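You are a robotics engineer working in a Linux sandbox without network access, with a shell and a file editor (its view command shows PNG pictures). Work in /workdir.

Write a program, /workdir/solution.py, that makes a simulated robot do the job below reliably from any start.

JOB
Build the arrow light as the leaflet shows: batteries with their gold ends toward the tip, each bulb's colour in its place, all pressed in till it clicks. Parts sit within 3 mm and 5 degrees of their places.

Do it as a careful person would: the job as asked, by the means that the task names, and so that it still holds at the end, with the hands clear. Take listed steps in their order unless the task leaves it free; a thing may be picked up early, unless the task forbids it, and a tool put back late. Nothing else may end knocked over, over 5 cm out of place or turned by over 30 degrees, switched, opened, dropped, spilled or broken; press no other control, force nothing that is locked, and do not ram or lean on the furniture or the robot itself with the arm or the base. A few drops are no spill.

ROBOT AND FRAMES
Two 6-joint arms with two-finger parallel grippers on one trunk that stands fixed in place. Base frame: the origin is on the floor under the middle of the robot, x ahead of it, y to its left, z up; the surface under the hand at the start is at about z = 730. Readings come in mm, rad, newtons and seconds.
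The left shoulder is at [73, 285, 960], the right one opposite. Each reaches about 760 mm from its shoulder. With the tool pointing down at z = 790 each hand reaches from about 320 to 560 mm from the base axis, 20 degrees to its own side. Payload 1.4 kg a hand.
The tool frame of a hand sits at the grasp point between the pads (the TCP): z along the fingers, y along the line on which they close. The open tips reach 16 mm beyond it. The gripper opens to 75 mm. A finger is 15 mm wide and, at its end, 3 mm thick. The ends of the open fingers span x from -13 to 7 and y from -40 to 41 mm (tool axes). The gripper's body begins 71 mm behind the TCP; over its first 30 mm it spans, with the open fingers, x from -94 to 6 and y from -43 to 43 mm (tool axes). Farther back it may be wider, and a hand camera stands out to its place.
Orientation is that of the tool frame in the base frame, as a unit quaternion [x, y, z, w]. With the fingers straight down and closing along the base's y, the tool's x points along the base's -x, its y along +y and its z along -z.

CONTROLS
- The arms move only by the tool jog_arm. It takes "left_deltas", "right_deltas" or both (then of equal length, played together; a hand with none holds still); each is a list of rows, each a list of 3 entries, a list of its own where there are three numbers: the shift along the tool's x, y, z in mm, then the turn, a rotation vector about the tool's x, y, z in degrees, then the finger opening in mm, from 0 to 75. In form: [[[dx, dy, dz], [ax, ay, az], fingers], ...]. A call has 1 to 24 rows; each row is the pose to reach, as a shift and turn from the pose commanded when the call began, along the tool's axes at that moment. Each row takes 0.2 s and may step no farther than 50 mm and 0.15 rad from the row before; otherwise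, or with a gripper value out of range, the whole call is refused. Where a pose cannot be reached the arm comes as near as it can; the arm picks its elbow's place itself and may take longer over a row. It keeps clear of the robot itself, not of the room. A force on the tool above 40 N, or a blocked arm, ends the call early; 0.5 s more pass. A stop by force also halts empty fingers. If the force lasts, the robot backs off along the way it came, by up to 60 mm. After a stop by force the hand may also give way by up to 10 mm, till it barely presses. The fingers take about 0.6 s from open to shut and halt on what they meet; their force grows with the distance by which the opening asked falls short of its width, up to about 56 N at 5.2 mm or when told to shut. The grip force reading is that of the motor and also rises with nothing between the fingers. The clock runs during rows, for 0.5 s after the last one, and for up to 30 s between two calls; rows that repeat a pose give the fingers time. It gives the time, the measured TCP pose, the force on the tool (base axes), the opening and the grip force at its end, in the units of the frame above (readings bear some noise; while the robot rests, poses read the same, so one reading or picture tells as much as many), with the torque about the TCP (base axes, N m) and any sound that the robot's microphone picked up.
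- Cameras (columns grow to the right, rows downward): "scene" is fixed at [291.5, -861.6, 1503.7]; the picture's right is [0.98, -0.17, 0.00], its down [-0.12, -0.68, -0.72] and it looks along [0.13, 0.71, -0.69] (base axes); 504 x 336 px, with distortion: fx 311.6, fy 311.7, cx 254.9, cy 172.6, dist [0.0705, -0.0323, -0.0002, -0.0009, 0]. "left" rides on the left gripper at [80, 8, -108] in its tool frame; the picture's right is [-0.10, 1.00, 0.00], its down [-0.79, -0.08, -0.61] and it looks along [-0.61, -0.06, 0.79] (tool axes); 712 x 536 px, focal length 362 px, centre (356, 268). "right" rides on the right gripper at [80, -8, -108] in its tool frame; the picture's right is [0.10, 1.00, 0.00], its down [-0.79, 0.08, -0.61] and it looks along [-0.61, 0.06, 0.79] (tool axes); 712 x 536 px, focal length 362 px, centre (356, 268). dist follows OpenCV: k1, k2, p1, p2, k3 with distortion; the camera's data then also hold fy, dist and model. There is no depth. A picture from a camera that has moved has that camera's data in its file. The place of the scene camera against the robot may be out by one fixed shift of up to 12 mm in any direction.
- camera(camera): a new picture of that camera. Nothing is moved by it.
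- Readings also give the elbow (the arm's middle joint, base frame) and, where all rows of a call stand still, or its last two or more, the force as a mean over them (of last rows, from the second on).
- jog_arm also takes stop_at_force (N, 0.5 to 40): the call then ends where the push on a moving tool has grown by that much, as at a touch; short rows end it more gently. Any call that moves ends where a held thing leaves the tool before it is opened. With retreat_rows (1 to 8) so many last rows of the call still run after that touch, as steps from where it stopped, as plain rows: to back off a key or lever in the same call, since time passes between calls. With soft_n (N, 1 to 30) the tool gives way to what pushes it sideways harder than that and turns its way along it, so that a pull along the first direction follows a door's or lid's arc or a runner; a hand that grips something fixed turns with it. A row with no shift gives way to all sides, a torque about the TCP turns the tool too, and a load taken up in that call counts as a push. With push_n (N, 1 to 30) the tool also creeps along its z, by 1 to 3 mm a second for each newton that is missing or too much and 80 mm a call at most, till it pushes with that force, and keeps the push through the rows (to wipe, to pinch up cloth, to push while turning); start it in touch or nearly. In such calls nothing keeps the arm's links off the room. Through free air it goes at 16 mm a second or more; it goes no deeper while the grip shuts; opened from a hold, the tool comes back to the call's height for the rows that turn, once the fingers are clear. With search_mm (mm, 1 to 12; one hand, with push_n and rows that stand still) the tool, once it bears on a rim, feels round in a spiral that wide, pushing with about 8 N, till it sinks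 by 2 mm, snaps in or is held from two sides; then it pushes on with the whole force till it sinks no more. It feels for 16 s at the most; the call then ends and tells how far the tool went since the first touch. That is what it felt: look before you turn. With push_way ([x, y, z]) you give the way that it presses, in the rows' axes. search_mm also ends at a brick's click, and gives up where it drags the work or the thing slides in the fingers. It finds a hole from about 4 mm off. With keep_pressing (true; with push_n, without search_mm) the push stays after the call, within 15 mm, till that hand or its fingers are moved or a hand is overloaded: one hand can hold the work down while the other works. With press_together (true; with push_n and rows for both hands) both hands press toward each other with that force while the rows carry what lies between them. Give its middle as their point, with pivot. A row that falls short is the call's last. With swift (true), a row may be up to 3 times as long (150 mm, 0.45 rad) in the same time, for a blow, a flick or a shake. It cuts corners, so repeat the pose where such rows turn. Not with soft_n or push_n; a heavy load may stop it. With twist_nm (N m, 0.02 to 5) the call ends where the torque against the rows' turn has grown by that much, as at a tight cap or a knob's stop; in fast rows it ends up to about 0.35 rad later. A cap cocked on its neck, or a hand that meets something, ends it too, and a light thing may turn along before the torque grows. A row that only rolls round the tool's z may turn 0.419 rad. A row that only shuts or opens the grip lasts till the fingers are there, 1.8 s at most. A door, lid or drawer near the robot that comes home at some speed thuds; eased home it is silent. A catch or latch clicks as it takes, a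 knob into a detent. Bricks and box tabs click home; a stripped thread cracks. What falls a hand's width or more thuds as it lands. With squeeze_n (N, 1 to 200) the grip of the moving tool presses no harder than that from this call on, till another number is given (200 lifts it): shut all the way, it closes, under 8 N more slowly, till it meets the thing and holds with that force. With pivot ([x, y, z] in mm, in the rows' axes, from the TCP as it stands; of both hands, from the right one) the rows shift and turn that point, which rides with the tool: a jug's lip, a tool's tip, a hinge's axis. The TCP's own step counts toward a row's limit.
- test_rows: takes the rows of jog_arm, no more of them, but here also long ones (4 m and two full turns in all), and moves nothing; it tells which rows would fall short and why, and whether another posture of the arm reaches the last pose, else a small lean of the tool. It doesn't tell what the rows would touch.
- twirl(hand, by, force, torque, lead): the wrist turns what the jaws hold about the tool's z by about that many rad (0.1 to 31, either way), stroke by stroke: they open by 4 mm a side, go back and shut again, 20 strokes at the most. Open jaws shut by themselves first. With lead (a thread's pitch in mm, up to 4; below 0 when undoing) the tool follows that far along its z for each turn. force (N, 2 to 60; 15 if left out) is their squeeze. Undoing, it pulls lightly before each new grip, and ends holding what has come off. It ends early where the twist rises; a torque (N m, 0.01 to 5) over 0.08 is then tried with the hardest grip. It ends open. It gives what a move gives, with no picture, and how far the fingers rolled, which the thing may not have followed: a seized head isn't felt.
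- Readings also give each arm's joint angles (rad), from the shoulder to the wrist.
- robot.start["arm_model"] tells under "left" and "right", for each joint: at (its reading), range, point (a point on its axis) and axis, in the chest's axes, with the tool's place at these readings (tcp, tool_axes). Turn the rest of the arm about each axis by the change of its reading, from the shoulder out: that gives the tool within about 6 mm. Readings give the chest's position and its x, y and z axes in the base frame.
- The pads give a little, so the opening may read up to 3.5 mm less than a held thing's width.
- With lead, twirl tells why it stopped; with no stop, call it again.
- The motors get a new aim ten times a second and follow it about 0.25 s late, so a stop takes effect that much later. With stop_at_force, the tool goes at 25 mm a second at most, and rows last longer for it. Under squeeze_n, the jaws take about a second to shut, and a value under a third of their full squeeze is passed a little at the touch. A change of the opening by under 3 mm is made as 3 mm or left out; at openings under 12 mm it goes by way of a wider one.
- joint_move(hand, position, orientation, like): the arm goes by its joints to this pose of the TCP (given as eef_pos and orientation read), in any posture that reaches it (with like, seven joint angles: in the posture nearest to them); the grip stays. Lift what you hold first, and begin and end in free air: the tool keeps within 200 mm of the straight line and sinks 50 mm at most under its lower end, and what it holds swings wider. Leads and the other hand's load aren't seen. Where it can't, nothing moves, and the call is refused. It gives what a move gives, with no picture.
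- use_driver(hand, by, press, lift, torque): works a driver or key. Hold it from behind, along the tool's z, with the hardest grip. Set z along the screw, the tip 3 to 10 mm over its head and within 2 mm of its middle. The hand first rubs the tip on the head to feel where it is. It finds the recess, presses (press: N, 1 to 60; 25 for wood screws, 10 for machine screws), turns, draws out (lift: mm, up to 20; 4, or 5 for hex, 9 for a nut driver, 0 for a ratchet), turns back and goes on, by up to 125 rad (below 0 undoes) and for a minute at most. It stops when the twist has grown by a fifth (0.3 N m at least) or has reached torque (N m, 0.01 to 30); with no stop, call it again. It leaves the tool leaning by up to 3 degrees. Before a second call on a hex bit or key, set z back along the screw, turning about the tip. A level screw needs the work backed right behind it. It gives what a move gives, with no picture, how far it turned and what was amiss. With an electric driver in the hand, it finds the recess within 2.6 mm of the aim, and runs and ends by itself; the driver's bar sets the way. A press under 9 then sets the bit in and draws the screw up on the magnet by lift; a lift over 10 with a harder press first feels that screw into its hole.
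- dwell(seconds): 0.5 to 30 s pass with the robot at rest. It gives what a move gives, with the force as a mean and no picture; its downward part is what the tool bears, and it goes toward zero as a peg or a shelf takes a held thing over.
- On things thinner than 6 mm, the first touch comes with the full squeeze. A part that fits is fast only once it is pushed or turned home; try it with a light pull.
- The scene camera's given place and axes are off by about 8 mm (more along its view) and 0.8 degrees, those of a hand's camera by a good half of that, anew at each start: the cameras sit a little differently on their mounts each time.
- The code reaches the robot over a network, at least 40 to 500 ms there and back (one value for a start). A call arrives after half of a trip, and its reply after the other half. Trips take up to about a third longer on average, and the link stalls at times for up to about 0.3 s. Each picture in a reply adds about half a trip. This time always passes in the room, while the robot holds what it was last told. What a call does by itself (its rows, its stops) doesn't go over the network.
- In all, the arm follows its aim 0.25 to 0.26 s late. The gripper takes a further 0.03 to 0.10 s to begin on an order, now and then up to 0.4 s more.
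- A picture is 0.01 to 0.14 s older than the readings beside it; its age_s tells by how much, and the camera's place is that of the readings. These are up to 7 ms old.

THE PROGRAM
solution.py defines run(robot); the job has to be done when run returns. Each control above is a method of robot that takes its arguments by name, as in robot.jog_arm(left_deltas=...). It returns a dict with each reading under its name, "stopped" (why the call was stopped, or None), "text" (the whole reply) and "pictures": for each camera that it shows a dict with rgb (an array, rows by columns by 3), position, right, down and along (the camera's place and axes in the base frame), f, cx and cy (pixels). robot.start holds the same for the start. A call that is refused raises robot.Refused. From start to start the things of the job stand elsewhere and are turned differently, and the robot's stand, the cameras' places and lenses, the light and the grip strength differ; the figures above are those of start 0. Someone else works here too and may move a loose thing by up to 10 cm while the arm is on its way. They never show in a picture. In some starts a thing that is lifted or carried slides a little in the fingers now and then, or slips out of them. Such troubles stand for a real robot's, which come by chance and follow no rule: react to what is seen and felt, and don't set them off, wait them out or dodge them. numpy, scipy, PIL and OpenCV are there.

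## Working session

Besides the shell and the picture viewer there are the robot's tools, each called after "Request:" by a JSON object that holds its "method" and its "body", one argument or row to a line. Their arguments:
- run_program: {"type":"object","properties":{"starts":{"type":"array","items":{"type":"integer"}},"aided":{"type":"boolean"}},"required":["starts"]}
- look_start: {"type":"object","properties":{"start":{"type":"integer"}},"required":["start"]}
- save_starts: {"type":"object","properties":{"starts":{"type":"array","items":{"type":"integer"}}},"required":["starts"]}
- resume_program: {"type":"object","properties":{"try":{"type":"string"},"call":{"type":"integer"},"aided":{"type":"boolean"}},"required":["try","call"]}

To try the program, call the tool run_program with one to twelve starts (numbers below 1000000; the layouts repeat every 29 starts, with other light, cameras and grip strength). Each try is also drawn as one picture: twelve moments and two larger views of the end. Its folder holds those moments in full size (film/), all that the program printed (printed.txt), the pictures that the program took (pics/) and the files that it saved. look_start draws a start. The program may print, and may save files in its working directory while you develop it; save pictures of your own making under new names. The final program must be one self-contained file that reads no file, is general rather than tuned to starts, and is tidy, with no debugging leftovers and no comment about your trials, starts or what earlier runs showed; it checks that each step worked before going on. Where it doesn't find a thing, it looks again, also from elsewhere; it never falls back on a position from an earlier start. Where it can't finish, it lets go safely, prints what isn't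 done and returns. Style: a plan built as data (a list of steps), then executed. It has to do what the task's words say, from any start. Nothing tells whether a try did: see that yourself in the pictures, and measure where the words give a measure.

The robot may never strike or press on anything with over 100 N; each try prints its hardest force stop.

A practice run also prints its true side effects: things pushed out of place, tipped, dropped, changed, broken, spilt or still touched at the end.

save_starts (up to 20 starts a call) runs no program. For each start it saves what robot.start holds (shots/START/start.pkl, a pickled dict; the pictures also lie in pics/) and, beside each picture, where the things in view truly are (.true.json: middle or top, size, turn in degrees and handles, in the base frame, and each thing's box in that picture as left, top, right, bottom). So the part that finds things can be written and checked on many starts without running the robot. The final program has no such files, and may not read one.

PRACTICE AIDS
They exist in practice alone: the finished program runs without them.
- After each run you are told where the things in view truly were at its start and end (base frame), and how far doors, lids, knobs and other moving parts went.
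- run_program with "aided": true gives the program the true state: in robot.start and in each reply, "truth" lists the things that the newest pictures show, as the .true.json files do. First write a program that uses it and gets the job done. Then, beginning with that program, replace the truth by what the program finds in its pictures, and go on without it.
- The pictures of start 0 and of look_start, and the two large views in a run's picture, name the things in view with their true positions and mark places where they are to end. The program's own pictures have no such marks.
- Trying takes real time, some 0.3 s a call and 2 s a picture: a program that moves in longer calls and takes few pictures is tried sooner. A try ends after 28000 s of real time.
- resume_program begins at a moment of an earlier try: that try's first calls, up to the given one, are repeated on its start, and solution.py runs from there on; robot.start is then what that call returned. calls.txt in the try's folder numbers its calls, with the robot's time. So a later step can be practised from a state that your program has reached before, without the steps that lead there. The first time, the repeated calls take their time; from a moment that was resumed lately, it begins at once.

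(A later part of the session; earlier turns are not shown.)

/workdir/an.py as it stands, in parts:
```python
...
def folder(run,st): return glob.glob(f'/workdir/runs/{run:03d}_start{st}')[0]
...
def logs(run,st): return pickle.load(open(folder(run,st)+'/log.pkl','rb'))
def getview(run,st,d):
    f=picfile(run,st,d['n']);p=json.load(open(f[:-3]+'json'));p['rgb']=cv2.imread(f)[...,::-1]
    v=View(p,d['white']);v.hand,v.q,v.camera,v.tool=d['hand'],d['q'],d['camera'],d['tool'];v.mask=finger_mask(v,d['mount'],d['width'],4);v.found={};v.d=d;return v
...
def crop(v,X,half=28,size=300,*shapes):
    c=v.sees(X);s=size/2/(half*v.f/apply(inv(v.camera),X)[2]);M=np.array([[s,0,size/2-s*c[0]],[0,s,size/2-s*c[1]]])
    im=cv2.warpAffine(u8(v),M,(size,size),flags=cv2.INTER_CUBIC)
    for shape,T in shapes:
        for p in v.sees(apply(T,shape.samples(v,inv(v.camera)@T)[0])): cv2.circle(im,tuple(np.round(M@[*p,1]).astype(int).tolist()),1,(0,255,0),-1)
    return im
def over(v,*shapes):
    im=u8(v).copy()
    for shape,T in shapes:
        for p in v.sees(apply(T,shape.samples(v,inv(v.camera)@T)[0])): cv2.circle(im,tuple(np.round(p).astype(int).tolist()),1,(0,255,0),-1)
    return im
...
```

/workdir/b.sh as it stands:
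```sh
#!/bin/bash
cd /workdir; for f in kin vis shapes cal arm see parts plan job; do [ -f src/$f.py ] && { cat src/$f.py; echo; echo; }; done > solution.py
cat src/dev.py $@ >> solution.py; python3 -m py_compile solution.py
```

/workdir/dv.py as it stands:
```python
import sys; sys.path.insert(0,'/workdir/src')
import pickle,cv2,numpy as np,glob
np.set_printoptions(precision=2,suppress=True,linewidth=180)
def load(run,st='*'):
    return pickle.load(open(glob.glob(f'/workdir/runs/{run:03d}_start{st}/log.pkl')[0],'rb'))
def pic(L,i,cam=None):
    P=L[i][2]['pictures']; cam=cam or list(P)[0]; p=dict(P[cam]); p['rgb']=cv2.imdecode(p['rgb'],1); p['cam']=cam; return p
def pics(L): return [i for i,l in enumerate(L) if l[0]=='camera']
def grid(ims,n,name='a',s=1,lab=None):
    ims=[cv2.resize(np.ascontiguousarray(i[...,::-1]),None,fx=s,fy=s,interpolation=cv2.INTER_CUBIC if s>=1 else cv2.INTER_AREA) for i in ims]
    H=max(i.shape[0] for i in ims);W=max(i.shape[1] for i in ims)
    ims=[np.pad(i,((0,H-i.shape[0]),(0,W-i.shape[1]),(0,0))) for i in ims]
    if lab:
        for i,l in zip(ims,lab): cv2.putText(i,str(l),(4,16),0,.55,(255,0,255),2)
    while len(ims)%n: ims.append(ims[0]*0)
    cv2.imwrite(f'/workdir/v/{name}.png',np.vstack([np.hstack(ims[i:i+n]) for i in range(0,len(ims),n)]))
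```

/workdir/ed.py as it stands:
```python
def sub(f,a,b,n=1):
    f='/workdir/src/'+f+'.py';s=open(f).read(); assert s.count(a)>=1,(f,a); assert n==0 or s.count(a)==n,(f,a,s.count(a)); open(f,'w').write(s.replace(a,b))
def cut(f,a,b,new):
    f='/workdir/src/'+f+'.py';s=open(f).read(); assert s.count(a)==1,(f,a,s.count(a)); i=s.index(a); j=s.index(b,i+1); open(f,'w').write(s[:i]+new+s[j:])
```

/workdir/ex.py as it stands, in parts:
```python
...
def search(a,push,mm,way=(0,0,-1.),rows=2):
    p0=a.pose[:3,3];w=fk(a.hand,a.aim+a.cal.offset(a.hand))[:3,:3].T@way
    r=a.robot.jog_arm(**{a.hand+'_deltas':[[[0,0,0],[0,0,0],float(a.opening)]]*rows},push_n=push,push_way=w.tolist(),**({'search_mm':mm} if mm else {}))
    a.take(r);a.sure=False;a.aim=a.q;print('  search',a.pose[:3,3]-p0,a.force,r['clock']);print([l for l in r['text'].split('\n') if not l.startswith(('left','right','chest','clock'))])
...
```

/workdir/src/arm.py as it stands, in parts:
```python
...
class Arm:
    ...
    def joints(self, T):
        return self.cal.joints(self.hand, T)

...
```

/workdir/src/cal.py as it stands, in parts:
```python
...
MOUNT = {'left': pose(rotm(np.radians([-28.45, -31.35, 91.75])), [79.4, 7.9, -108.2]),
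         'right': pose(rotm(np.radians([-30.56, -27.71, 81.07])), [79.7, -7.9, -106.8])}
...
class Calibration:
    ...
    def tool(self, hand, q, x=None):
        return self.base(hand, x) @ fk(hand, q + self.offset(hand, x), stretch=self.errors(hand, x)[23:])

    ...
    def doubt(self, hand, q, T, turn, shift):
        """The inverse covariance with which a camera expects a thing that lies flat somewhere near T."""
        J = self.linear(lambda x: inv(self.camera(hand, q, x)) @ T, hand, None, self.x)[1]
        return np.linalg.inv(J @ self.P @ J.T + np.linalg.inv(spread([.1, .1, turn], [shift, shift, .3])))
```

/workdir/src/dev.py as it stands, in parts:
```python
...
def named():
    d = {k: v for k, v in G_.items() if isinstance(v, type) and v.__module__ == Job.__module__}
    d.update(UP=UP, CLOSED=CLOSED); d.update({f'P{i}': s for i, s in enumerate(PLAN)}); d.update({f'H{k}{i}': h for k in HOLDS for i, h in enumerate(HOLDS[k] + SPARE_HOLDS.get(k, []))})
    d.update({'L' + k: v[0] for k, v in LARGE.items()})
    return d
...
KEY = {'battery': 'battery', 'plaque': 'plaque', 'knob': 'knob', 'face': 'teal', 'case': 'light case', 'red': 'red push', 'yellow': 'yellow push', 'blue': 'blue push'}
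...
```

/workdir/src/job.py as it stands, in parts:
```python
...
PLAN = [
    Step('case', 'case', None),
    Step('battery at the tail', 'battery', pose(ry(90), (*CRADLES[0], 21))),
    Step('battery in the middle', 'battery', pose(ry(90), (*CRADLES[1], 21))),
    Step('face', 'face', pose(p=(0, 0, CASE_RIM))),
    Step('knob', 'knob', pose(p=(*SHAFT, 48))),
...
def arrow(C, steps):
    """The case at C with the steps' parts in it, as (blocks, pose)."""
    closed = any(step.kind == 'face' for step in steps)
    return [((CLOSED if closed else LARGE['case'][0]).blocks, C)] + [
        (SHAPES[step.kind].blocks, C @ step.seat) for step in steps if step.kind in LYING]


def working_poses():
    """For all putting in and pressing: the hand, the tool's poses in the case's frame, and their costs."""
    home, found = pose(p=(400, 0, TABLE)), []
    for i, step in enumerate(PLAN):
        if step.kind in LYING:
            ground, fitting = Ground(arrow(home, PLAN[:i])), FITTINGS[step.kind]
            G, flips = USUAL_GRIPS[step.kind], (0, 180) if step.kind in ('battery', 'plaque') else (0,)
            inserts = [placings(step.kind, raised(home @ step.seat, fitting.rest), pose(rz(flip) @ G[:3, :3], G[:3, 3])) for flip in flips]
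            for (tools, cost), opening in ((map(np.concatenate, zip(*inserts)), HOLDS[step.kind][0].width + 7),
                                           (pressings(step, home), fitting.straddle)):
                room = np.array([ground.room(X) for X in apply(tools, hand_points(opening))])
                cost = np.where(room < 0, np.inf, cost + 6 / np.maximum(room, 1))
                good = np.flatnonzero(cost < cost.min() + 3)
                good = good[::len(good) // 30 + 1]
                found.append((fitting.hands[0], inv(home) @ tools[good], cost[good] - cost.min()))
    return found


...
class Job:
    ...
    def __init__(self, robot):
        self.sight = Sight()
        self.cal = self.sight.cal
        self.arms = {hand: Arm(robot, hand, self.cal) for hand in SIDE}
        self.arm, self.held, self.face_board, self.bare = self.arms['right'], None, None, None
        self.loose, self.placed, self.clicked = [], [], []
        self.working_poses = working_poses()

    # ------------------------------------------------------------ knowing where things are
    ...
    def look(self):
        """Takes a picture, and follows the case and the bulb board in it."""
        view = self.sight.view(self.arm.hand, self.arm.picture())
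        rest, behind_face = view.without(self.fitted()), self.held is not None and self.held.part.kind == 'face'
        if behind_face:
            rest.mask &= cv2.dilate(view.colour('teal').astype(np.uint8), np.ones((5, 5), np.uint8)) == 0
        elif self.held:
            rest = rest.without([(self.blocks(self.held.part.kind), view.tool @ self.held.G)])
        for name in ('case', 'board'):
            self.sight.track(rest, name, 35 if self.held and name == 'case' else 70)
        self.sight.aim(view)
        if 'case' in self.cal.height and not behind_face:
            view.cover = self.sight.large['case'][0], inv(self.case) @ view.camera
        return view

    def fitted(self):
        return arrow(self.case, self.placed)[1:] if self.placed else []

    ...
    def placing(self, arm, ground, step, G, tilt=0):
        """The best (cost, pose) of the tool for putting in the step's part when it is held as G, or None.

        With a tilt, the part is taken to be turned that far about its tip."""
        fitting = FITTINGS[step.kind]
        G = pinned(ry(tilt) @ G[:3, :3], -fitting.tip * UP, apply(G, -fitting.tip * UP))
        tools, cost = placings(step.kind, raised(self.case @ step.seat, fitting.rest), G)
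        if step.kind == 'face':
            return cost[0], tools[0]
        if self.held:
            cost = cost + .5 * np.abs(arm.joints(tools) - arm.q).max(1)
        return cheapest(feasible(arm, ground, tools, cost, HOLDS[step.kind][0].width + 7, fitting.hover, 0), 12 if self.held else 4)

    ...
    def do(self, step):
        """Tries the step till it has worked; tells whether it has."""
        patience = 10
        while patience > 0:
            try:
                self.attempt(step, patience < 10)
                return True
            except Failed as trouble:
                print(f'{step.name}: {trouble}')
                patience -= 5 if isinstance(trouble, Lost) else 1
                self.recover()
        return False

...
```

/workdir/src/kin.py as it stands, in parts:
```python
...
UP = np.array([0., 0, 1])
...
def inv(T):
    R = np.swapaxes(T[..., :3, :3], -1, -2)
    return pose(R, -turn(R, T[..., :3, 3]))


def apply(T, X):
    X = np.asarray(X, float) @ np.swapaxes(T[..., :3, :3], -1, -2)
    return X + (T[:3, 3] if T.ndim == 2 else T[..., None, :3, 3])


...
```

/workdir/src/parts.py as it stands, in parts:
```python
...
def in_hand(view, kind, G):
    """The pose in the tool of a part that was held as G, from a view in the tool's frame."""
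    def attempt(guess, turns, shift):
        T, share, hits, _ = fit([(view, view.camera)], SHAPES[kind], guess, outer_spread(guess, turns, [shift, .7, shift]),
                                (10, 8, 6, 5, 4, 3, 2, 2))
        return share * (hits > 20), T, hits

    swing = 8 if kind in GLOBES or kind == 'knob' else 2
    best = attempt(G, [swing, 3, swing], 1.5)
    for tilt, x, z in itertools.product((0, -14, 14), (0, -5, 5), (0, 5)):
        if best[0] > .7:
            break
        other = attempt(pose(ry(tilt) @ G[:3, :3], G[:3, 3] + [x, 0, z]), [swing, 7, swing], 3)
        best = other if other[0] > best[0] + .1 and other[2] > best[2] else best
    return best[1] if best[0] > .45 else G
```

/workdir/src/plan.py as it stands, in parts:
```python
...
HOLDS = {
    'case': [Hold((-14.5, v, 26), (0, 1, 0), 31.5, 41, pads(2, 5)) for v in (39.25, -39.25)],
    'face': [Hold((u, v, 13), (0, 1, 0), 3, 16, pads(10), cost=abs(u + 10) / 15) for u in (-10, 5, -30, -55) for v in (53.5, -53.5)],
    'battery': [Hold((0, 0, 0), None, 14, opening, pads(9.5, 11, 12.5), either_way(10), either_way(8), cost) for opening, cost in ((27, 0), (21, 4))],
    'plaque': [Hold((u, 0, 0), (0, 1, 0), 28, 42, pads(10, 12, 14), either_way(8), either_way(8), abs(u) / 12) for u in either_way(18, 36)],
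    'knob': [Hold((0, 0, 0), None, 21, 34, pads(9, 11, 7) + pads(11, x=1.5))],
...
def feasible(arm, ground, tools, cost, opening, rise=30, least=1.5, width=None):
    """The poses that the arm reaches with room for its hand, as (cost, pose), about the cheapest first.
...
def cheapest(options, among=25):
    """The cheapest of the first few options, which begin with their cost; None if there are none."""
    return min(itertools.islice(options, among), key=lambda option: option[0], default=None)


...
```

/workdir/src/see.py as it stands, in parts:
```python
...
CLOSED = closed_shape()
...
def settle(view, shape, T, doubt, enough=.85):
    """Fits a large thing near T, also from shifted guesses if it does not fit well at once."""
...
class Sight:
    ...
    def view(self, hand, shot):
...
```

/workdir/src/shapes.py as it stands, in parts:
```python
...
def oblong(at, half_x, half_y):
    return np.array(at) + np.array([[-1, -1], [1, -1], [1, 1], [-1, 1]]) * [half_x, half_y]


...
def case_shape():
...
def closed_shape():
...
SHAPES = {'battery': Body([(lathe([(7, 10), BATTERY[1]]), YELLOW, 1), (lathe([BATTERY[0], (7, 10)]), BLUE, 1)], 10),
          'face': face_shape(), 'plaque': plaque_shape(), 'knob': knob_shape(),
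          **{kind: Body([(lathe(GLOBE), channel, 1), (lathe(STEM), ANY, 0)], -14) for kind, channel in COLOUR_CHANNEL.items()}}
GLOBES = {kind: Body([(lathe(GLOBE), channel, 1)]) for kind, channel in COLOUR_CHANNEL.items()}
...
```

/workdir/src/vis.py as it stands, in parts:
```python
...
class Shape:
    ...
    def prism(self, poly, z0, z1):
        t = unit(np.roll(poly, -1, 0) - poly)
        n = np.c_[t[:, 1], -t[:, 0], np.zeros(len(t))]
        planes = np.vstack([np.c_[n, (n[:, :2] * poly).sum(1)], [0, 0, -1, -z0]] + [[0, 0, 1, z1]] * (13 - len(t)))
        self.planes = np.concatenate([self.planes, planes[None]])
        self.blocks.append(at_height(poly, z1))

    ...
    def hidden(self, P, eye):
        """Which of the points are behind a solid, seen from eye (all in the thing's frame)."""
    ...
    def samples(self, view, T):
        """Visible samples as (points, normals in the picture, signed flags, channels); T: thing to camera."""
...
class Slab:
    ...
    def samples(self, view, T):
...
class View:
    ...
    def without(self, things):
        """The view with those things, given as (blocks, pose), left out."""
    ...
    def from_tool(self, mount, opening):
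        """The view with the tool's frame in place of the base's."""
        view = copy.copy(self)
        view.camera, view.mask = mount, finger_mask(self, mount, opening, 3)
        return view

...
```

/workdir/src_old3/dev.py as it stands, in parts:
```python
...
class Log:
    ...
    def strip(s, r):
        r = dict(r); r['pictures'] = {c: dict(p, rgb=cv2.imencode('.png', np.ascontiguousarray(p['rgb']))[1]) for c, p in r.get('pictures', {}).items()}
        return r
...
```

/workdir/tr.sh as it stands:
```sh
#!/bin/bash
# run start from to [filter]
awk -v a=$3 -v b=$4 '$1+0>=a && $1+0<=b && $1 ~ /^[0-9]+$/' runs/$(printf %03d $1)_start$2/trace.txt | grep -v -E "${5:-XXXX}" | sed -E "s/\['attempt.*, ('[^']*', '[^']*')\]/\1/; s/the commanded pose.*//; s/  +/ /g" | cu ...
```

```bash
cd /workdir; ./tr.sh 31 6 690 790 'reach|height_over' | cut -c1-150 | head -40; ./tr.sh 31 0 255 330 'reach|height_over' | cut -c1-150 | head -50
```

```text
 691 1410 close_on width 24.7 G [-2.7 0. 6.6] z[-0.73, 0.0, -0.68] x[-0.68, 0.0, 0.73]
 692 1410 look r [] 
 692 1410 feel w24.7 [-3. 0. 6.1] z[-0.73, -0.02, -0.68] x[-0.68, 0.0, 0.73] err[-3.7 2. -0.7]
 696 1420 look r [] 
 696 1420 feel w24.7 [-2.1 0.2 4.1] z[-0.72, -0.01, -0.69] x[-0.69, 0.03, 0.72] err[-0.3 3.1 0.4]
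 696 1420 find_case 
 699 1426 look r ['case'] (371.3,-3.4,-35.3) err[-0.7 1.6 0. ] dyaw-0.3
 702 1432 look r [] 
 702 1432 feel w24.7 [-1.3 -0.1 2.4] z[-0.71, -0.01, -0.7] x[-0.7, 0.06, 0.71] err[0.5 0.7 1.5]
 702 1432 find_case 
 705 1438 look r ['case'] (371.3,-3.4,-35.3) err[-0.7 1.6 0. ] dyaw-0.3
 708 1444 look r [] 
 708 1444 feel w24.3 [-1.3 -0.1 2.9] z[-0.7, -0.02, -0.71] x[-0.71, 0.07, 0.7] err[0.6 1. 1.2]
 708 1444 find_case 
 711 1451 look r ['case'] (371.3,-3.5,-35.3) err[-0.7 1.5 0. ] dyaw-0.3
 714 1457 look r [] 
 714 1457 feel w24.3 [-1.1 0.1 2.6] z[-0.7, -0.01, -0.72] x[-0.72, 0.06, 0.7] err[ 1. -0.1 0.6]
 714 1457 find_case 
 717 1463 look r ['case'] (371.3,-3.5,-35.2) err[-0.7 1.5 0. ] dyaw-0.2
 720 1468 look r [] 
 720 1468 feel w24.3 [-0.9 0.1 2.5] z[-0.69, -0.01, -0.72] x[-0.72, 0.06, 0.69] err[1.3 0.7 1. ]
 720 1468 find_case 
 723 1474 look r ['case'] (371.2,-3.5,-35.2) err[-0.8 1.5 0. ] dyaw-0.2
 726 1480 look r ['case'] (371.5,-3.1,-35.3) err[-0.5 1.9 0. ] dyaw-0.3
 726 1480 feel w24.3 [-0.9 -0.2 2.7] z[-0.69, -0.02, -0.73] x[-0.72, 0.08, 0.68] err[-1.9 0.4 0.8]
 726 1480 FAILED the blue does not line up 'put_in:2164', 'line_up:2131'
 726 1480 recover held True width 24.3
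 727 1484 set_aside 
 731 1494 look r [] 
 731 1494 feel w24.3 [-1.6 -0.1 4.2] z[-0.69, -0.02, -0.72] x[-0.72, 0.09, 0.69] err[-2.4 1.3 0.6]
 735 1503 set_aside blue [ 310. -210. 742.9] ax[-0.17, -0.95, 0.26] flat=False s1000
 738 1507 look r [] 
 738 1507 inspect blue [ 308.3 -205.9 742.1] ax[-0.14, -0.96, 0.26] flat=True s41 err[-4.4 2.7 -1.2]
 741 1512 look r [] 
 741 1512 close_on right blue [ 310.7 -207.2 741.5] ax[-0.15, -0.95, 0.26] flat=True s41 err[-2. 1.4 -1.8] tool [ 310.5 -208.3 747.8] lean-28 roll0 ya
 746 1523 close_on width 24.3 G [-3.3 0. 6.6] z[-0.73, -0.0, -0.68] x[-0.68, -0.0, 0.73]
 747 1523 look r [] 
 747 1523 feel w24.3 [-2.9 0.1 4.8] z[-0.73, -0.01, -0.68] x[-0.68, -0.03, 0.73] err[-2.3 1.6 0.5]
 751 1534 look r [] 
 751 1534 feel w24.3 [-2.3 0. 3.6] z[-0.73, -0.01, -0.69] x[-0.69, -0.04, 0.73] err[-0.4 1.6 0.9]
 255 578 look r ['case'] (416.3,-64.7,-167.9) err[-0.7 0.3 0. ] dyaw0.1
 255 578 feel w27.3 [ 0.3 -0. 10.5] z[-0.47, 0.0, -0.88] x[-0.88, -0.02, 0.47] err[-0.9 1.5 0.5] dyaw0.3
 260 590 set_aside plaque [ 280. -250. 737.] ax[-0.17, 0.98, 0.0] flat=False s1000
 263 594 look r ['case'] (416.7,-64.3,-167.8) err[-0.3 0.7 0. ] dyaw0.2
 263 594 inspect plaque [ 279.6 -249.4 736.9] ax[-0.2, 0.98, -0.0] flat=True s94 err[-2.4 2.6 -0.1] dyaw-0.6
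 267 605 look r [] 
 267 605 close_on right plaque [ 279.7 -253.2 736.6] ax[-0.2, 0.98, -0.01] flat=True s94 err[-2.3 -1.2 -0.4] dyaw-0.7 tool [ 275.8 -233.6 746.5] lean0
 273 619 close_on width 27.3 G [-21. 0. 9.8] z[0.01, -0.0, -1.0] x[1.0, -0.0, 0.01]
 274 619 look r [] 
 274 619 feel w27.3 [-21.2 0.3 9.3] z[0.0, 0.0, -1.0] x[1.0, -0.02, 0.0] err[-2. 0. 2.6] dyaw-0.7
 277 626 look r ['case'] (416.5,-64.1,-167.8) err[-0.5 0.9 0. ] dyaw0.2
 277 626 feel w27.3 [-20.3 -0. 9.7] z[-0.05, 0.0, -1.0] x[1.0, -0.0, -0.05] err[-1.8 0.9 1.5] dyaw-0.9
 277 626 FAILED the plaque cannot go in as it is held 'put_in:2164', 'line_up:2117'
 277 626 recover held True width 27.3
 278 630 set_aside 
 281 636 look r [] 
 281 636 feel w27.3 [-21.5 0. 15.7] z[-0.18, -0.0, -0.98] x[0.98, -0.0, -0.18] err[-1.2 2.8 -0.1] dyaw-0.1
 285 646 set_aside plaque [ 280. -250. 737.] ax[0.17, -0.98, 0.0] flat=False s1000
 288 650 look r ['case'] (416.5,-64.0,-167.8) err[-0.5 1. 0. ] dyaw0.2
 288 650 inspect plaque [ 278. -247.9 737. ] ax[0.17, -0.99, 0.0] flat=True s99 err[-2. 2.1 -0. ] dyaw-0.2
 291 654 look r [] 
 291 654 close_on right plaque [ 278.9 -248.8 736.8] ax[0.17, -0.99, -0.0] flat=True s99 err[-1.1 1.2 -0.2] dyaw-0.4 tool [ 282.3 -268.6 746.8] lean0 
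 295 665 close_on width 27.0 G [-18.8 0. 9.8] z[-0.0, 0.0, -1.0] x[1.0, -0.0, -0.0]
 296 665 look r [] 
 296 665 feel w27.0 [-17.3 0. 13.9] z[-0.06, -0.0, -1.0] x[1.0, -0.0, -0.06] err[-1. 1.2 2.7] dyaw-0.3
 299 672 look r ['case'] (416.3,-63.9,-167.8) err[-0.7 1.1 0. ] dyaw0.2
 299 672 feel w27.0 [-16.9 0. 13.5] z[-0.07, -0.01, -1.0] x[1.0, -0.0, -0.07] err[-1.7 1.1 0.2] dyaw-0.4
 299 672 lower [461.9 -54. 788.4] lean4 roll-0 yaw12
 301 678 lower h1.6 off[ 0.3 -0.1] F[-1.1 -1.1 5. ] search False
 302 678 look r ['case'] (415.2,-64.3,-167.8) err[-1.8 0.7 0. ] dyaw0.2
 302 678 feel w27.0 [-16.5 -0. 13. ] z[-0.07, -0.0, -1.0] x[1.0, 0.0, -0.07] err[-2.7 1.3 1.1] dyaw-0.7
 302 678 miss [ 0. -0. 1.1] turn [-0. 0.7 0.2]
 305 686 press_home hard False
 308 690 look r ['case'] (415.7,-64.4,-167.8) err[-1.3 0.6 0. ] dyaw0.2
 308 690 shows True err[-2.2 1.2 -1. ] dyaw0.2
 316 705 # heard: snap
 318 709 press_home clicked True
 321 714 look r ['case'] (416.1,-64.7,-167.8) err[-0.9 0.3 0. ] dyaw0.2
 321 714 shows True err[-1.9 0.9 0. ] dyaw0.2
 321 714 ======== 6 red bulb at the tail cpu 60
 325 723 look r [] 
 325 723 inspect red [ 487.9 -557.1 742.1] ax[-0.81, -0.57, -0.11] flat=False s35 err[-5.8 -1.9 0.1]
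 329 735 look r ['board'] 
 329 735 close_on right red [ 491.2 -553.9 743.6] ax[-0.8, -0.59, -0.1] flat=False s35 err[-2.6 1.4 1.5] tool [ 489.2 -558.4 751.4] lean20 roll0 yaw66
```

```bash
cd /workdir; cat >> an.py <<'E'
def load(run,st,i):
    d = named(); d['robot'] = None
    class U(pickle.Unpickler):
        def persistent_load(s, k): return d[k]
    j=U(open(folder(run,st)+f'/c{i}.pkl', 'rb')).load()[1]
    for p in j.loose: p.snags=[]
    return j
E
cat > t41.py <<'E'
exec(open('an.py').read())
ims=[]
for st,i in ((6,12),(14,12),(17,12)):
    j=load(31,st,i);n0=int([l for l in open(folder(31,st)+'/trace.txt') if f'======== {i} ' in l][0].split()[0])
    k=0
    for d in logs(31,st)[1]:
        if d['n']>n0 and d['held'] and 'case' not in d['found'] and np.linalg.norm((d['tool']-j.case)[:2,3])<160 and k<4:
            k+=1;v=getview(31,st,d);rest=v.without(j.fitted()).without([(SHAPES['blue'].blocks,v.tool@d['held'][1])])
            T=d['things']['case'];n=len(CLOSED.samples(rest,inv(v.camera)@T)[0])
            F,share,hits,told=settle(rest,CLOSED,T,j.cal.doubt(v.hand,v.q,T,2,4))
            print(st,d['n'],n,round(share,2),hits,(apply(F,[-114.5,33,42])-apply(T,[-114.5,33,42])).round(1))
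            if k==1: ims.append(over(rest,(CLOSED,F)))
grid(ims,2)
E
python3 t41.py; ./tr.sh 31 0 330 420 'reach|height_over|look' | cut -c1-150 | grep -B3 -A8 miss | head -40
```

```text
6 696 76 0.84 65 [1.1 1.1 0.5]
6 702 77 0.81 69 [2.3 0.5 0.7]
6 708 86 0.86 73 [2.2 0.7 0.7]
6 714 76 0.84 70 [ 3.3  2.5 -0.1]
14 769 87 0.81 73 [-1.3  2.   1.3]
14 775 74 0.79 66 [1.1 1.3 0.8]
14 781 80 0.8 69 [1.1 1.5 0.7]
14 787 76 0.81 67 [1.5 1.6 0.7]
17 707 76 0.84 70 [-1.1  1.8  0.9]
17 713 74 0.86 66 [1.7 0.5 0.6]
17 719 77 0.83 69 [2.  0.6 0.9]
17 725 76 0.85 67 [1.7 0.7 0.5]
 363 811 lower [520.3 -12.5 795.8] lean46 roll0 yaw81
 365 818 lower h0.8 off[0.3 2.2] F[ 0. -1.2 5.8] search False
 366 818 feel w24.1 [-1.3 0.3 9.3] z[-0.44, -0.03, -0.9] x[-0.9, 0.02, 0.44] err[-0.9 8.6 -0.1]
 366 818 miss [ 0.9 15.1 2. ] turn [20.5 -0.8 0. ]
 370 827 feel w24.1 [-0.3 -0.1 9.7] z[-0.74, -0.02, -0.67] x[-0.67, 0.1, 0.74] err[-0.7 3.1 -2. ]
 372 832 feel w24.1 [ 0.3 -0.1 8.2] z[-0.74, -0.01, -0.67] x[-0.67, 0.13, 0.73] err[-1.6 2.4 -0.9]
 372 832 lower [519.2 -14.8 796.2] lean48 roll-1 yaw77
 374 839 lower h8.9 off[4.4 2.8] F[-1.8 -1.2 4.6] search False
 375 839 feel w24.1 [ 1.1 -0.1 6.6] z[-0.75, -0.0, -0.66] x[-0.65, 0.17, 0.74] err[-1.9 1.5 -4.6]
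 375 839 miss [ 5.5 -1.6 9.9] turn [ 0.2 -1.2 0. ]
 375 839 lower [514.7 -13.8 795.7] lean48 roll-1 yaw77
 376 845 lower h11.1 off[ 2.4 -0. ] F[ 0.2 -0.1 2.5] search False
 377 845 feel w24.1 [ 1.6 -0.1 5.8] z[-0.76, -0.0, -0.65] x[-0.64, 0.17, 0.75] err[-1.4 1.1 -0.9]
 377 845 miss [ 0.3 -5.6 13.7] turn [-0.9 -0.7 0. ]
 377 845 lower [516.6 -9.2 795.6] lean48 roll-1 yaw77
 379 852 lower h0.7 off[ 2.4 -0.5] F[ 0.7 -0.5 2.1] search False
 380 852 feel w24.1 [-4.1 0.4 12.5] z[-0.5, -0.09, -0.86] x[-0.86, 0.16, 0.49] err[-0. 12.8 0. ]
 380 852 miss [ 1.3 17.4 1.7] turn [18.5 -0.3 0. ]
 383 860 feel w24.1 [-2.1 0.2 12.1] z[-0.51, -0.05, -0.86] x[-0.85, 0.16, 0.5] err[-1.8 10. -3.7]
 383 860 lower [518.5 -15.2 799.8] lean31 roll-3 yaw83
 385 866 lower h6.6 off[ 0.5 -0.4] F[-1.3 -1.8 6.2] search False
 386 866 feel w24.1 [-1.6 0.1 11.1] z[-0.52, -0.05, -0.85] x[-0.85, 0.16, 0.51] err[-0.7 9.2 -3.8]
 386 866 miss [-0.7 -2.2 6.6] turn [-0.7 0.4 0. ]
 389 874 press_home hard False
 395 884 shows False err[ 1. 7.5 -1.5]
 398 889 shows False err[ 0. 7.4 -1.5]
 401 894 shows False err[ 0.6 6.7 -1.5]
 405 905 shows False err[ 0.5 5. -1.5]
 405 905 disown red bulb at the tail
 405 905 FAILED the red bulb at the tail is not in its place 'press_home:2235', 'confirm:2205'
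 405 905 recover held False width 12.2
```

View /workdir/v/a.png

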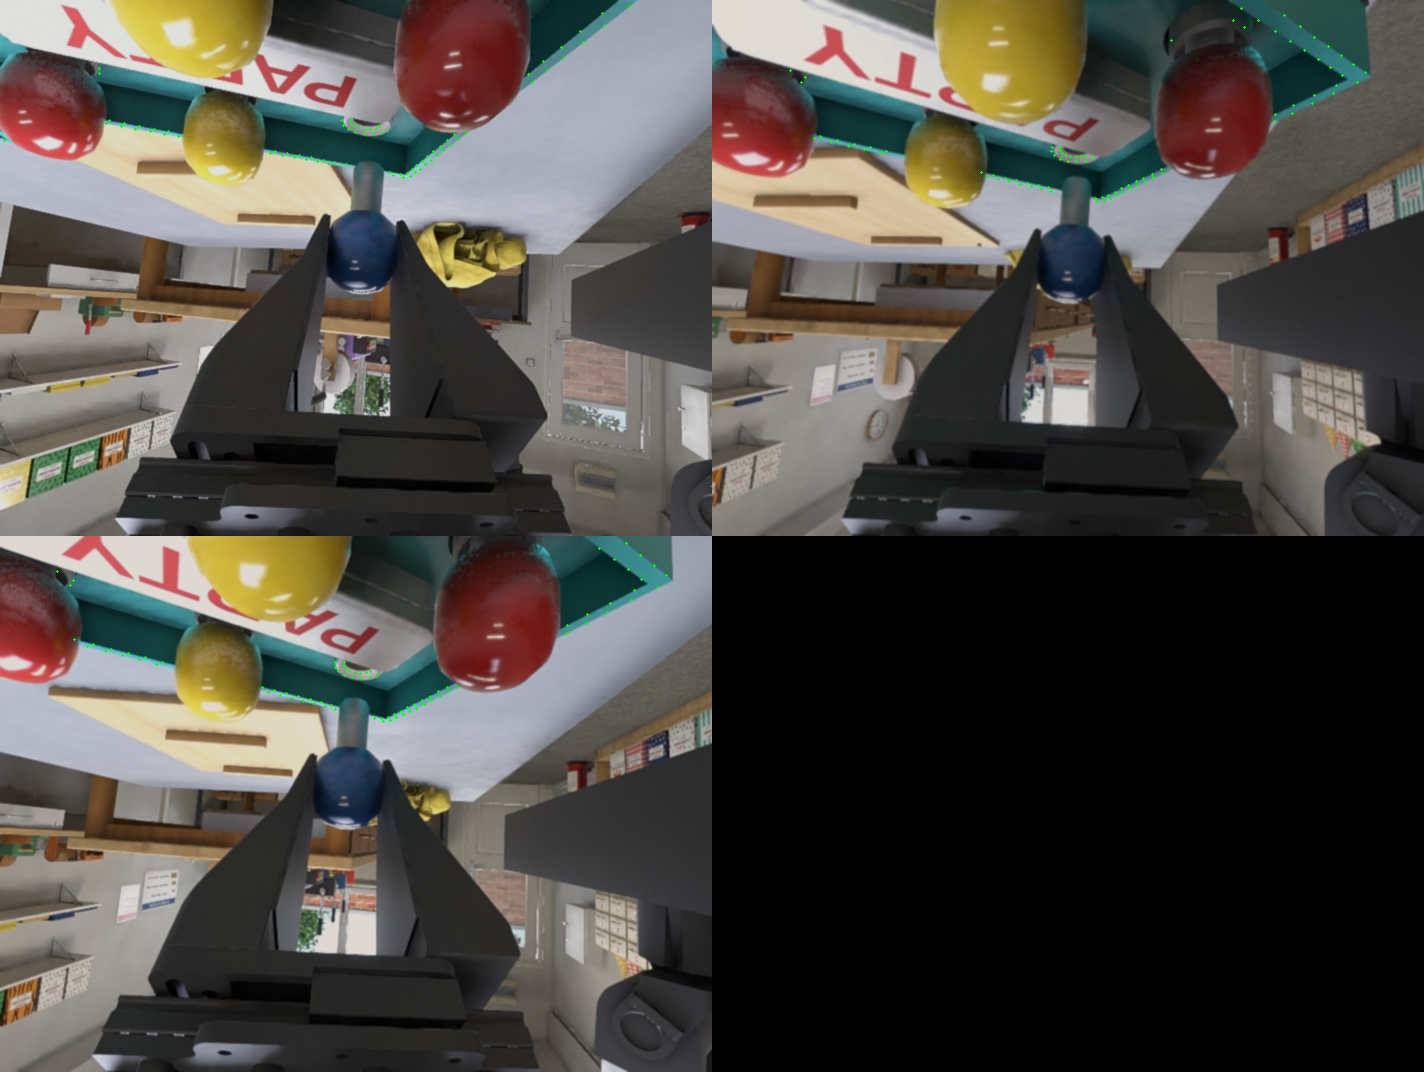

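```bash
cd /workdir; cat > t42.py <<'E'
exec(open('an.py').read())
import time
ims=[]
def terr2(truth,kind,T):
    X=apply(T,[0,0,{'face':9}.get(kind,-9*(kind in GLOBES))]);c=[t['centre'] for t in truth if KEY[kind] in t['name']]
    return min((X-t for t in np.array(c)),key=np.linalg.norm) if c else np.zeros(3)
D=logs(31,0)[1]
for d in D:
    if d['n'] in (366,375,377,380,383,386):
        v=getview(31,0,d);v.cover=CLOSED,inv(d['things']['case'])@v.camera;kind,G=d['held']
        G2=in_hand(v.from_tool(d['mount'],d['width']),kind,G);print(d['n'],G[:3,3],G[:3,2].round(2).tolist(),'->',G2[:3,3],G2[:3,2].round(2).tolist(),terr2(d['truth'],kind,v.tool@G2))
        P=v.samples(SHAPES[kind],inv(v.camera)@v.tool@G2)[0]
        class S: samples=staticmethod(lambda a,b:(P,))
        ims.append(crop(v,(v.tool@G2)[:3,3],45,400,(S,v.tool@G2)))
grid(ims,3)
E
python3 t42.py
```

```text
366 [1.21 0.1  6.42] [-0.72, 0.0, -0.69] -> [-1.59  0.31  9.64] [-0.73, -0.11, -0.68] [-2.09  6.   -0.58]
375 [ 0.3  -0.1   8.18] [-0.74, -0.01, -0.67] -> [ 1.15 -0.07  6.52] [-0.75, -0.0, -0.66] [-1.88  1.43 -4.65]
377 [ 1.12 -0.07  6.56] [-0.75, -0.0, -0.66] -> [ 1.59 -0.1   5.84] [-0.76, -0.0, -0.65] [-1.38  1.11 -0.87]
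380 [ 1.59 -0.1   5.84] [-0.76, -0.0, -0.65] -> [-2.05  0.43  9.86] [-0.81, -0.01, -0.58] [-1.08  5.78 -0.2 ]
383 [-4.11  0.36 12.5 ] [-0.5, -0.09, -0.86] -> [-2.13  0.25 12.05] [-0.51, -0.05, -0.86] [-1.81 10.   -3.69]
386 [-2.13  0.25 12.05] [-0.51, -0.05, -0.86] -> [-1.56  0.17 11.07] [-0.52, -0.05, -0.85] [-0.69  9.24 -3.79]
```

View /workdir/v/a.png

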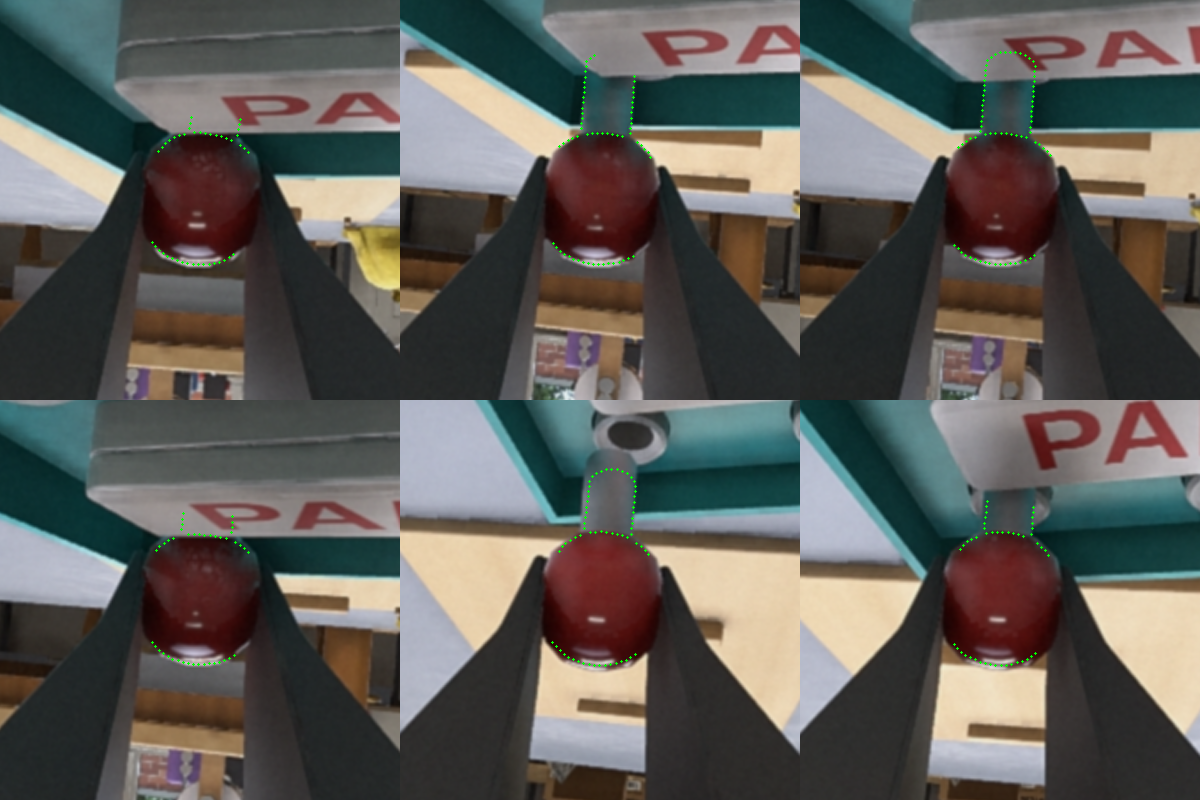

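```bash
cd /workdir; cat > e42.py <<'E'
exec(open('ed.py').read())
sub('job','''def working_poses():''','''def cover(steps):
    """The case with the steps' parts in it, as a shape that hides what is behind it."""
    shape = closed_shape() if PLAN[3] in steps else case_shape()
    for blocks, seat in arrow(np.eye(4), steps)[1:]:
        X = apply(seat, np.vstack(blocks))
        shape.prism(oblong(seat[:2, 3], *np.ptp(X[:, :2], axis=0) / 2), X[:, 2].min(), X[:, 2].max())
    return shape


def working_poses():''')
sub('job',"view.cover = self.sight.large['case'][0], inv(self.case) @ view.camera","view.cover = self.cover, inv(self.case) @ view.camera")
sub('job',"        self.working_poses = working_poses()\n","        self.working_poses, self.cover = working_poses(), cover([])\n")
sub('job',"        patience = 10\n","        patience, self.cover = 10, cover(self.placed)\n")
sub('job',"""            cost = cost + .5 * np.abs(arm.joints(tools) - arm.q).max(1)
        return cheapest(feasible(arm, ground, tools, cost, HOLDS""","""            mouth = apply(step.seat, [(fitting.entry + 2 - fitting.tip) * UP]) * (step.kind != 'battery')
            unseen = [self.cover.hidden(mouth, eye)[0] for eye in (inv(self.case) @ tools @ MOUNT[arm.hand])[:, :3, 3]]
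            cost = cost + .5 * np.abs(arm.joints(tools) - arm.q).max(1) + 1.5 * np.array(unseen)
        return cheapest(feasible(arm, ground, tools, cost, HOLDS""")
sub('job',"""            mouth = apply(step.seat, [(fitting.entry + 2 - fitting.tip) * UP]) * (step.kind != 'battery')
""","""            mouth = step.seat[None, :3, 3] + (fitting.entry + 2 - fitting.tip) * UP
""")
sub('parts',"""    for tilt, x, z in itertools.product((0, -14, 14), (0, -5, 5), (0, 5)):
        if best[0] > .7:""","""    for x, z, tilt in itertools.product((0, -5, 5), (0, 5), (0, -14, 14)):
        if best[0] > (.88 if kind in GLOBES else .7):""")
sub('parts',"other[0] > best[0] + .1 and other[2] > best[2] else","other[0] > best[0] + .07 and other[2] > best[2] + 5 else")
E
python3 e42.py; ./b.sh; cat > t43.py <<'E'
exec(open('an.py').read())
import time,re
from multiprocessing import Pool
def terr2(truth,kind,T):
    X=apply(T,[0,0,{'face':9}.get(kind,-9*(kind in GLOBES))]);c=[t['centre'] for t in truth or [] if KEY[kind] in t['name']]
    return min((X-t for t in np.array(c)),key=np.linalg.norm) if c else np.full(3,np.nan)
def one(st):
    L=open(folder(31,st)+'/trace.txt').read().split('\n');starts=[int(l.split()[0]) for l in L if '========' in l];out=[]
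    old={int(l.split()[0]):[float(x) for x in re.search(r'err\[(.*?)\]',l)[1].split()] for l in L if ' feel ' in l and 'err[' in l}
    prev=None
    for d in logs(31,st)[1]:
        if d['n'] in old and d['held'] and d['held'][0]!='face':
            i=np.searchsorted(starts,d['n']-.5)-1
            v=getview(31,st,d);v.cover=cover(PLAN[1:i]),inv(d['things']['case'])@v.camera;kind,G=d['held']
            if prev is not None and prev[0]==(kind,i) and not any(' close_on ' in l and prev[2]<int(l.split()[0])<=d['n'] for l in L if l[:4].strip().isdigit()): G=prev[1]
            t=time.time();G2=in_hand(v.from_tool(d['mount'],d['width']),kind,G);prev=(kind,i),G2,d['n']
            out.append((st,d['n'],kind,np.linalg.norm(old[d['n']]),np.linalg.norm(terr2(d['truth'],kind,v.tool@G2)),np.degrees(np.arccos(min(1,G[:3,2]@G2[:3,2]))),time.time()-t))
    return out
if __name__=='__main__':
    O=sum(Pool(2).map(one,(0,6,7,10,14,17,21,23)),[])
    for name,ks in (('bulb',GLOBES),('other',('battery','knob','plaque'))):
        A=np.array([o[3:] for o in O if o[2] in ks and o[3]<30]);print(name,len(A));print(np.nanpercentile(A,[50,75,90,97,100],axis=0).T.round(2).tolist())
    for o in O:
        if o[3]<30 and (o[4]>5.5 or o[5]>8): print(o[:3],np.round(o[3:],1))
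E
python3 t43.py
```

```text
bulb 596
[[2.34, 3.33, 5.01, 7.13, 12.8], [2.16, 3.15, 4.26, 6.02, 10.15], [0.76, 1.52, 3.44, 13.88, 21.99], [0.18, 0.32, 0.38, 0.5, 0.87]]
other 175
[[2.26, 3.13, 4.36, 6.67, 10.28], [2.33, 3.12, 4.37, 6.65, 10.23], [0.79, 1.49, 3.31, 5.95, 12.23], [0.02, 0.03, 0.05, 0.15, 0.52]]
(0, 62, 'battery') [5.7 5.7 0.  0.2]
(0, 125, 'battery') [5.5 5.6 1.7 0. ]
(0, 127, 'battery') [6.7 6.7 3.3 0. ]
(0, 130, 'battery') [5.8 5.9 1.3 0. ]
(0, 252, 'plaque') [7.5 7.6 0.4 0. ]
(0, 366, 'red') [8.6 5.5 3.  0.3]
(0, 380, 'red') [12.8  5.7  0.7  0.3]
(0, 421, 'red') [5.8 7.  1.9 0.1]
(0, 474, 'red') [6.3 6.3 0.2 0. ]
(0, 492, 'red') [6.1 6.1 0.7 0. ]
(0, 496, 'red') [6.6 6.6 0.3 0. ]
(0, 511, 'red') [6.  5.9 0.9 0. ]
(0, 515, 'red') [6.3 6.3 0.3 0. ]
(0, 530, 'red') [5.6 5.6 0.9 0. ]
(0, 534, 'red') [6.9 6.9 0.2 0. ]
(0, 553, 'red') [6.3 6.3 0.5 0. ]
(0, 569, 'red') [5.6 5.6 0.1 0. ]
(0, 573, 'red') [6.6 6.7 0.9 0. ]
(0, 588, 'red') [6.  6.  0.8 0. ]
(0, 592, 'red') [6.1 6.1 0.4 0. ]
(6, 82, 'battery') [8.9 8.9 1.4 0. ]
(6, 339, 'red') [ 4.3  2.5 13.9  0.2]
(6, 368, 'red') [ 4.3 10.1  1.1  0.4]
(6, 472, 'red') [7.5 7.5 1.  0. ]
(6, 501, 'red') [ 2.6  2.1 10.2  0.4]
(7, 83, 'battery') [6.5 6.5 2.3 0. ]
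(7, 183, 'battery') [8.  8.  1.5 0. ]
(7, 466, 'red') [ 1.2  1.2 22.   0.1]
(7, 644, 'yellow') [ 3.3  2.5 10.6  0.3]
(7, 658, 'yellow') [ 4.9  5.4 18.4  0.3]
(7, 661, 'yellow') [ 3.4  2.4 19.2  0.3]
(7, 696, 'yellow') [5.8 5.8 4.8 0. ]
(7, 918, 'blue') [ 1.3  1.1 20.9  0.2]
(10, 114, 'battery') [ 1.1  1.2 12.2  0.5]
(10, 332, 'plaque') [10.3 10.2  1.4  0. ]
(10, 368, 'red') [ 3.4  3.4 14.5  0.2]
(10, 399, 'red') [ 3.   7.3 16.6  0.4]
(10, 439, 'red') [5.3 6.2 3.  0.5]
(10, 499, 'red') [ 3.   4.2 10.8  0.3]
(10, 546, 'yellow') [5.6 5.6 4.6 0.2]
(10, 569, 'yellow') [ 3.3  2.7 10.6  0.5]
(10, 572, 'yellow') [ 5.2  5.4 11.6  0.4]
(10, 574, 'yellow') [ 1.6  2.2 17.5  0.4]
(10, 577, 'yellow') [ 6.   5.7 14.2  0.3]
(10, 580, 'yellow') [ 3.3  3.2 15.5  0.5]
(10, 734, 'yellow') [3.  3.1 8.3 0.3]
(10, 815, 'blue') [7.8 7.8 1.6 0.3]
(10, 819, 'blue') [ 7.3  6.5 14.6  0.2]
(14, 350, 'red') [5.5 5.5 1.2 0. ]
(14, 354, 'red') [1.7 6.4 3.1 0.2]
(14, 689, 'yellow') [5.7 5.7 1.3 0. ]
(14, 1079, 'blue') [ 6.   3.5 14.   0.3]
(17, 503, 'yellow') [ 1.4  1.4 14.8  0.2]
(17, 1115, 'blue') [ 8.6  2.3 20.3  0.4]
(23, 150, 'battery') [10.  10.   0.8  0.2]
(23, 514, 'red') [ 2.9  5.3 17.5  0.3]
(23, 518, 'red') [ 2.7  2.7 16.1  0.1]
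(23, 574, 'yellow') [5.7 5.7 1.1 0.2]
(23, 730, 'yellow') [6.6 6.6 2.1 0. ]
(23, 765, 'yellow') [2.9 0.3 8.2 0.3]
(23, 777, 'yellow') [2.4 1.8 9.1 0.3]
(23, 789, 'yellow') [ 2.7  2.1 11.9  0.3]
(23, 850, 'yellow') [ 4.5  4.4 14.8  0.3]
(23, 1056, 'yellow') [ 7.6  7.5 15.2  0.3]
(23, 1059, 'yellow') [6.  4.  8.3 0.4]
(23, 1064, 'yellow') [ 5.7  2.2 20.4  0.3]
```

```bash
cd /workdir; cat > t44.py <<'E'
exec(open('an.py').read())
ims=[]
for st,n in ((6,339),(6,368),(7,466),(7,658),(10,399),(10,569),(10,572),(10,577),(14,354),(14,1079),(17,1115),(23,514)):
    L=open(folder(31,st)+'/trace.txt').read().split('\n');starts=[int(l.split()[0]) for l in L if '========' in l]
    d=[d for d in logs(31,st)[1] if d['n']==n][0];i=np.searchsorted(starts,d['n']-.5)-1
    v=getview(31,st,d);v.cover=cover(PLAN[1:i]),inv(d['things']['case'])@v.camera;kind,G=d['held'];w=v.from_tool(d['mount'],d['width'])
    G2=in_hand(w,kind,G);print(st,n,G[:3,3],G[:3,2].round(2).tolist(),'->',G2[:3,3],G2[:3,2].round(2).tolist())
    P=w.samples(SHAPES[kind],inv(w.camera)@G2)[0]
    class S: samples=staticmethod(lambda a,b:(P,))
    ims.append(crop(v,apply(v.tool@G2,[0,0,-10]),36,340,(S,v.tool@G2)))
grid(ims,4)
E
python3 t44.py
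```

```text
6 339 [-3.47  0.    5.33] [0.97, 0.0, -0.26] -> [-4.07  0.06  5.76] [1.0, 0.0, -0.02]
6 368 [-2.25  0.11  5.53] [-0.73, -0.0, -0.69] -> [-5.81  0.15 10.47] [-0.74, -0.0, -0.67]
7 466 [-4.57  0.    6.  ] [-0.73, -0.0, -0.69] -> [-3.86  0.25  6.8 ] [-0.93, -0.0, -0.36]
7 658 [-4.2   0.83 13.73] [-0.69, 0.01, -0.72] -> [-1.73  0.18  8.16] [-0.54, -0.02, -0.84]
10 399 [-2.35  0.05  6.85] [-0.67, 0.0, -0.74] -> [-2.51 -0.67  7.39] [-0.66, 0.11, -0.74]
10 569 [-1.55  0.    6.28] [-0.73, 0.0, -0.68] -> [-2.83  0.13  8.22] [-0.6, -0.03, -0.8]
10 572 [-2.09  0.35  7.2 ] [-0.74, -0.02, -0.67] -> [-2.76 -0.14  7.27] [-0.57, 0.08, -0.81]
10 577 [-1.16 -0.04  4.94] [-0.68, 0.11, -0.72] -> [-3.26  0.12  7.48] [-0.48, 0.11, -0.87]
14 354 [-1.06  0.06 13.23] [0.96, -0.15, -0.23] -> [-4.66  0.6  18.95] [0.98, -0.12, -0.19]
14 1079 [-7.09  0.21 10.68] [-0.49, -0.09, -0.87] -> [-6.41  0.28  9.86] [-0.72, -0.06, -0.69]
17 1115 [-5.19 -0.03 11.97] [-0.87, -0.01, -0.49] -> [-2.5  -0.26  7.08] [-0.94, -0.02, -0.35]
23 514 [ 1.71 -0.06  4.11] [-0.64, -0.0, -0.77] -> [2.14 0.23 4.73] [-0.8, 0.04, -0.59]
```

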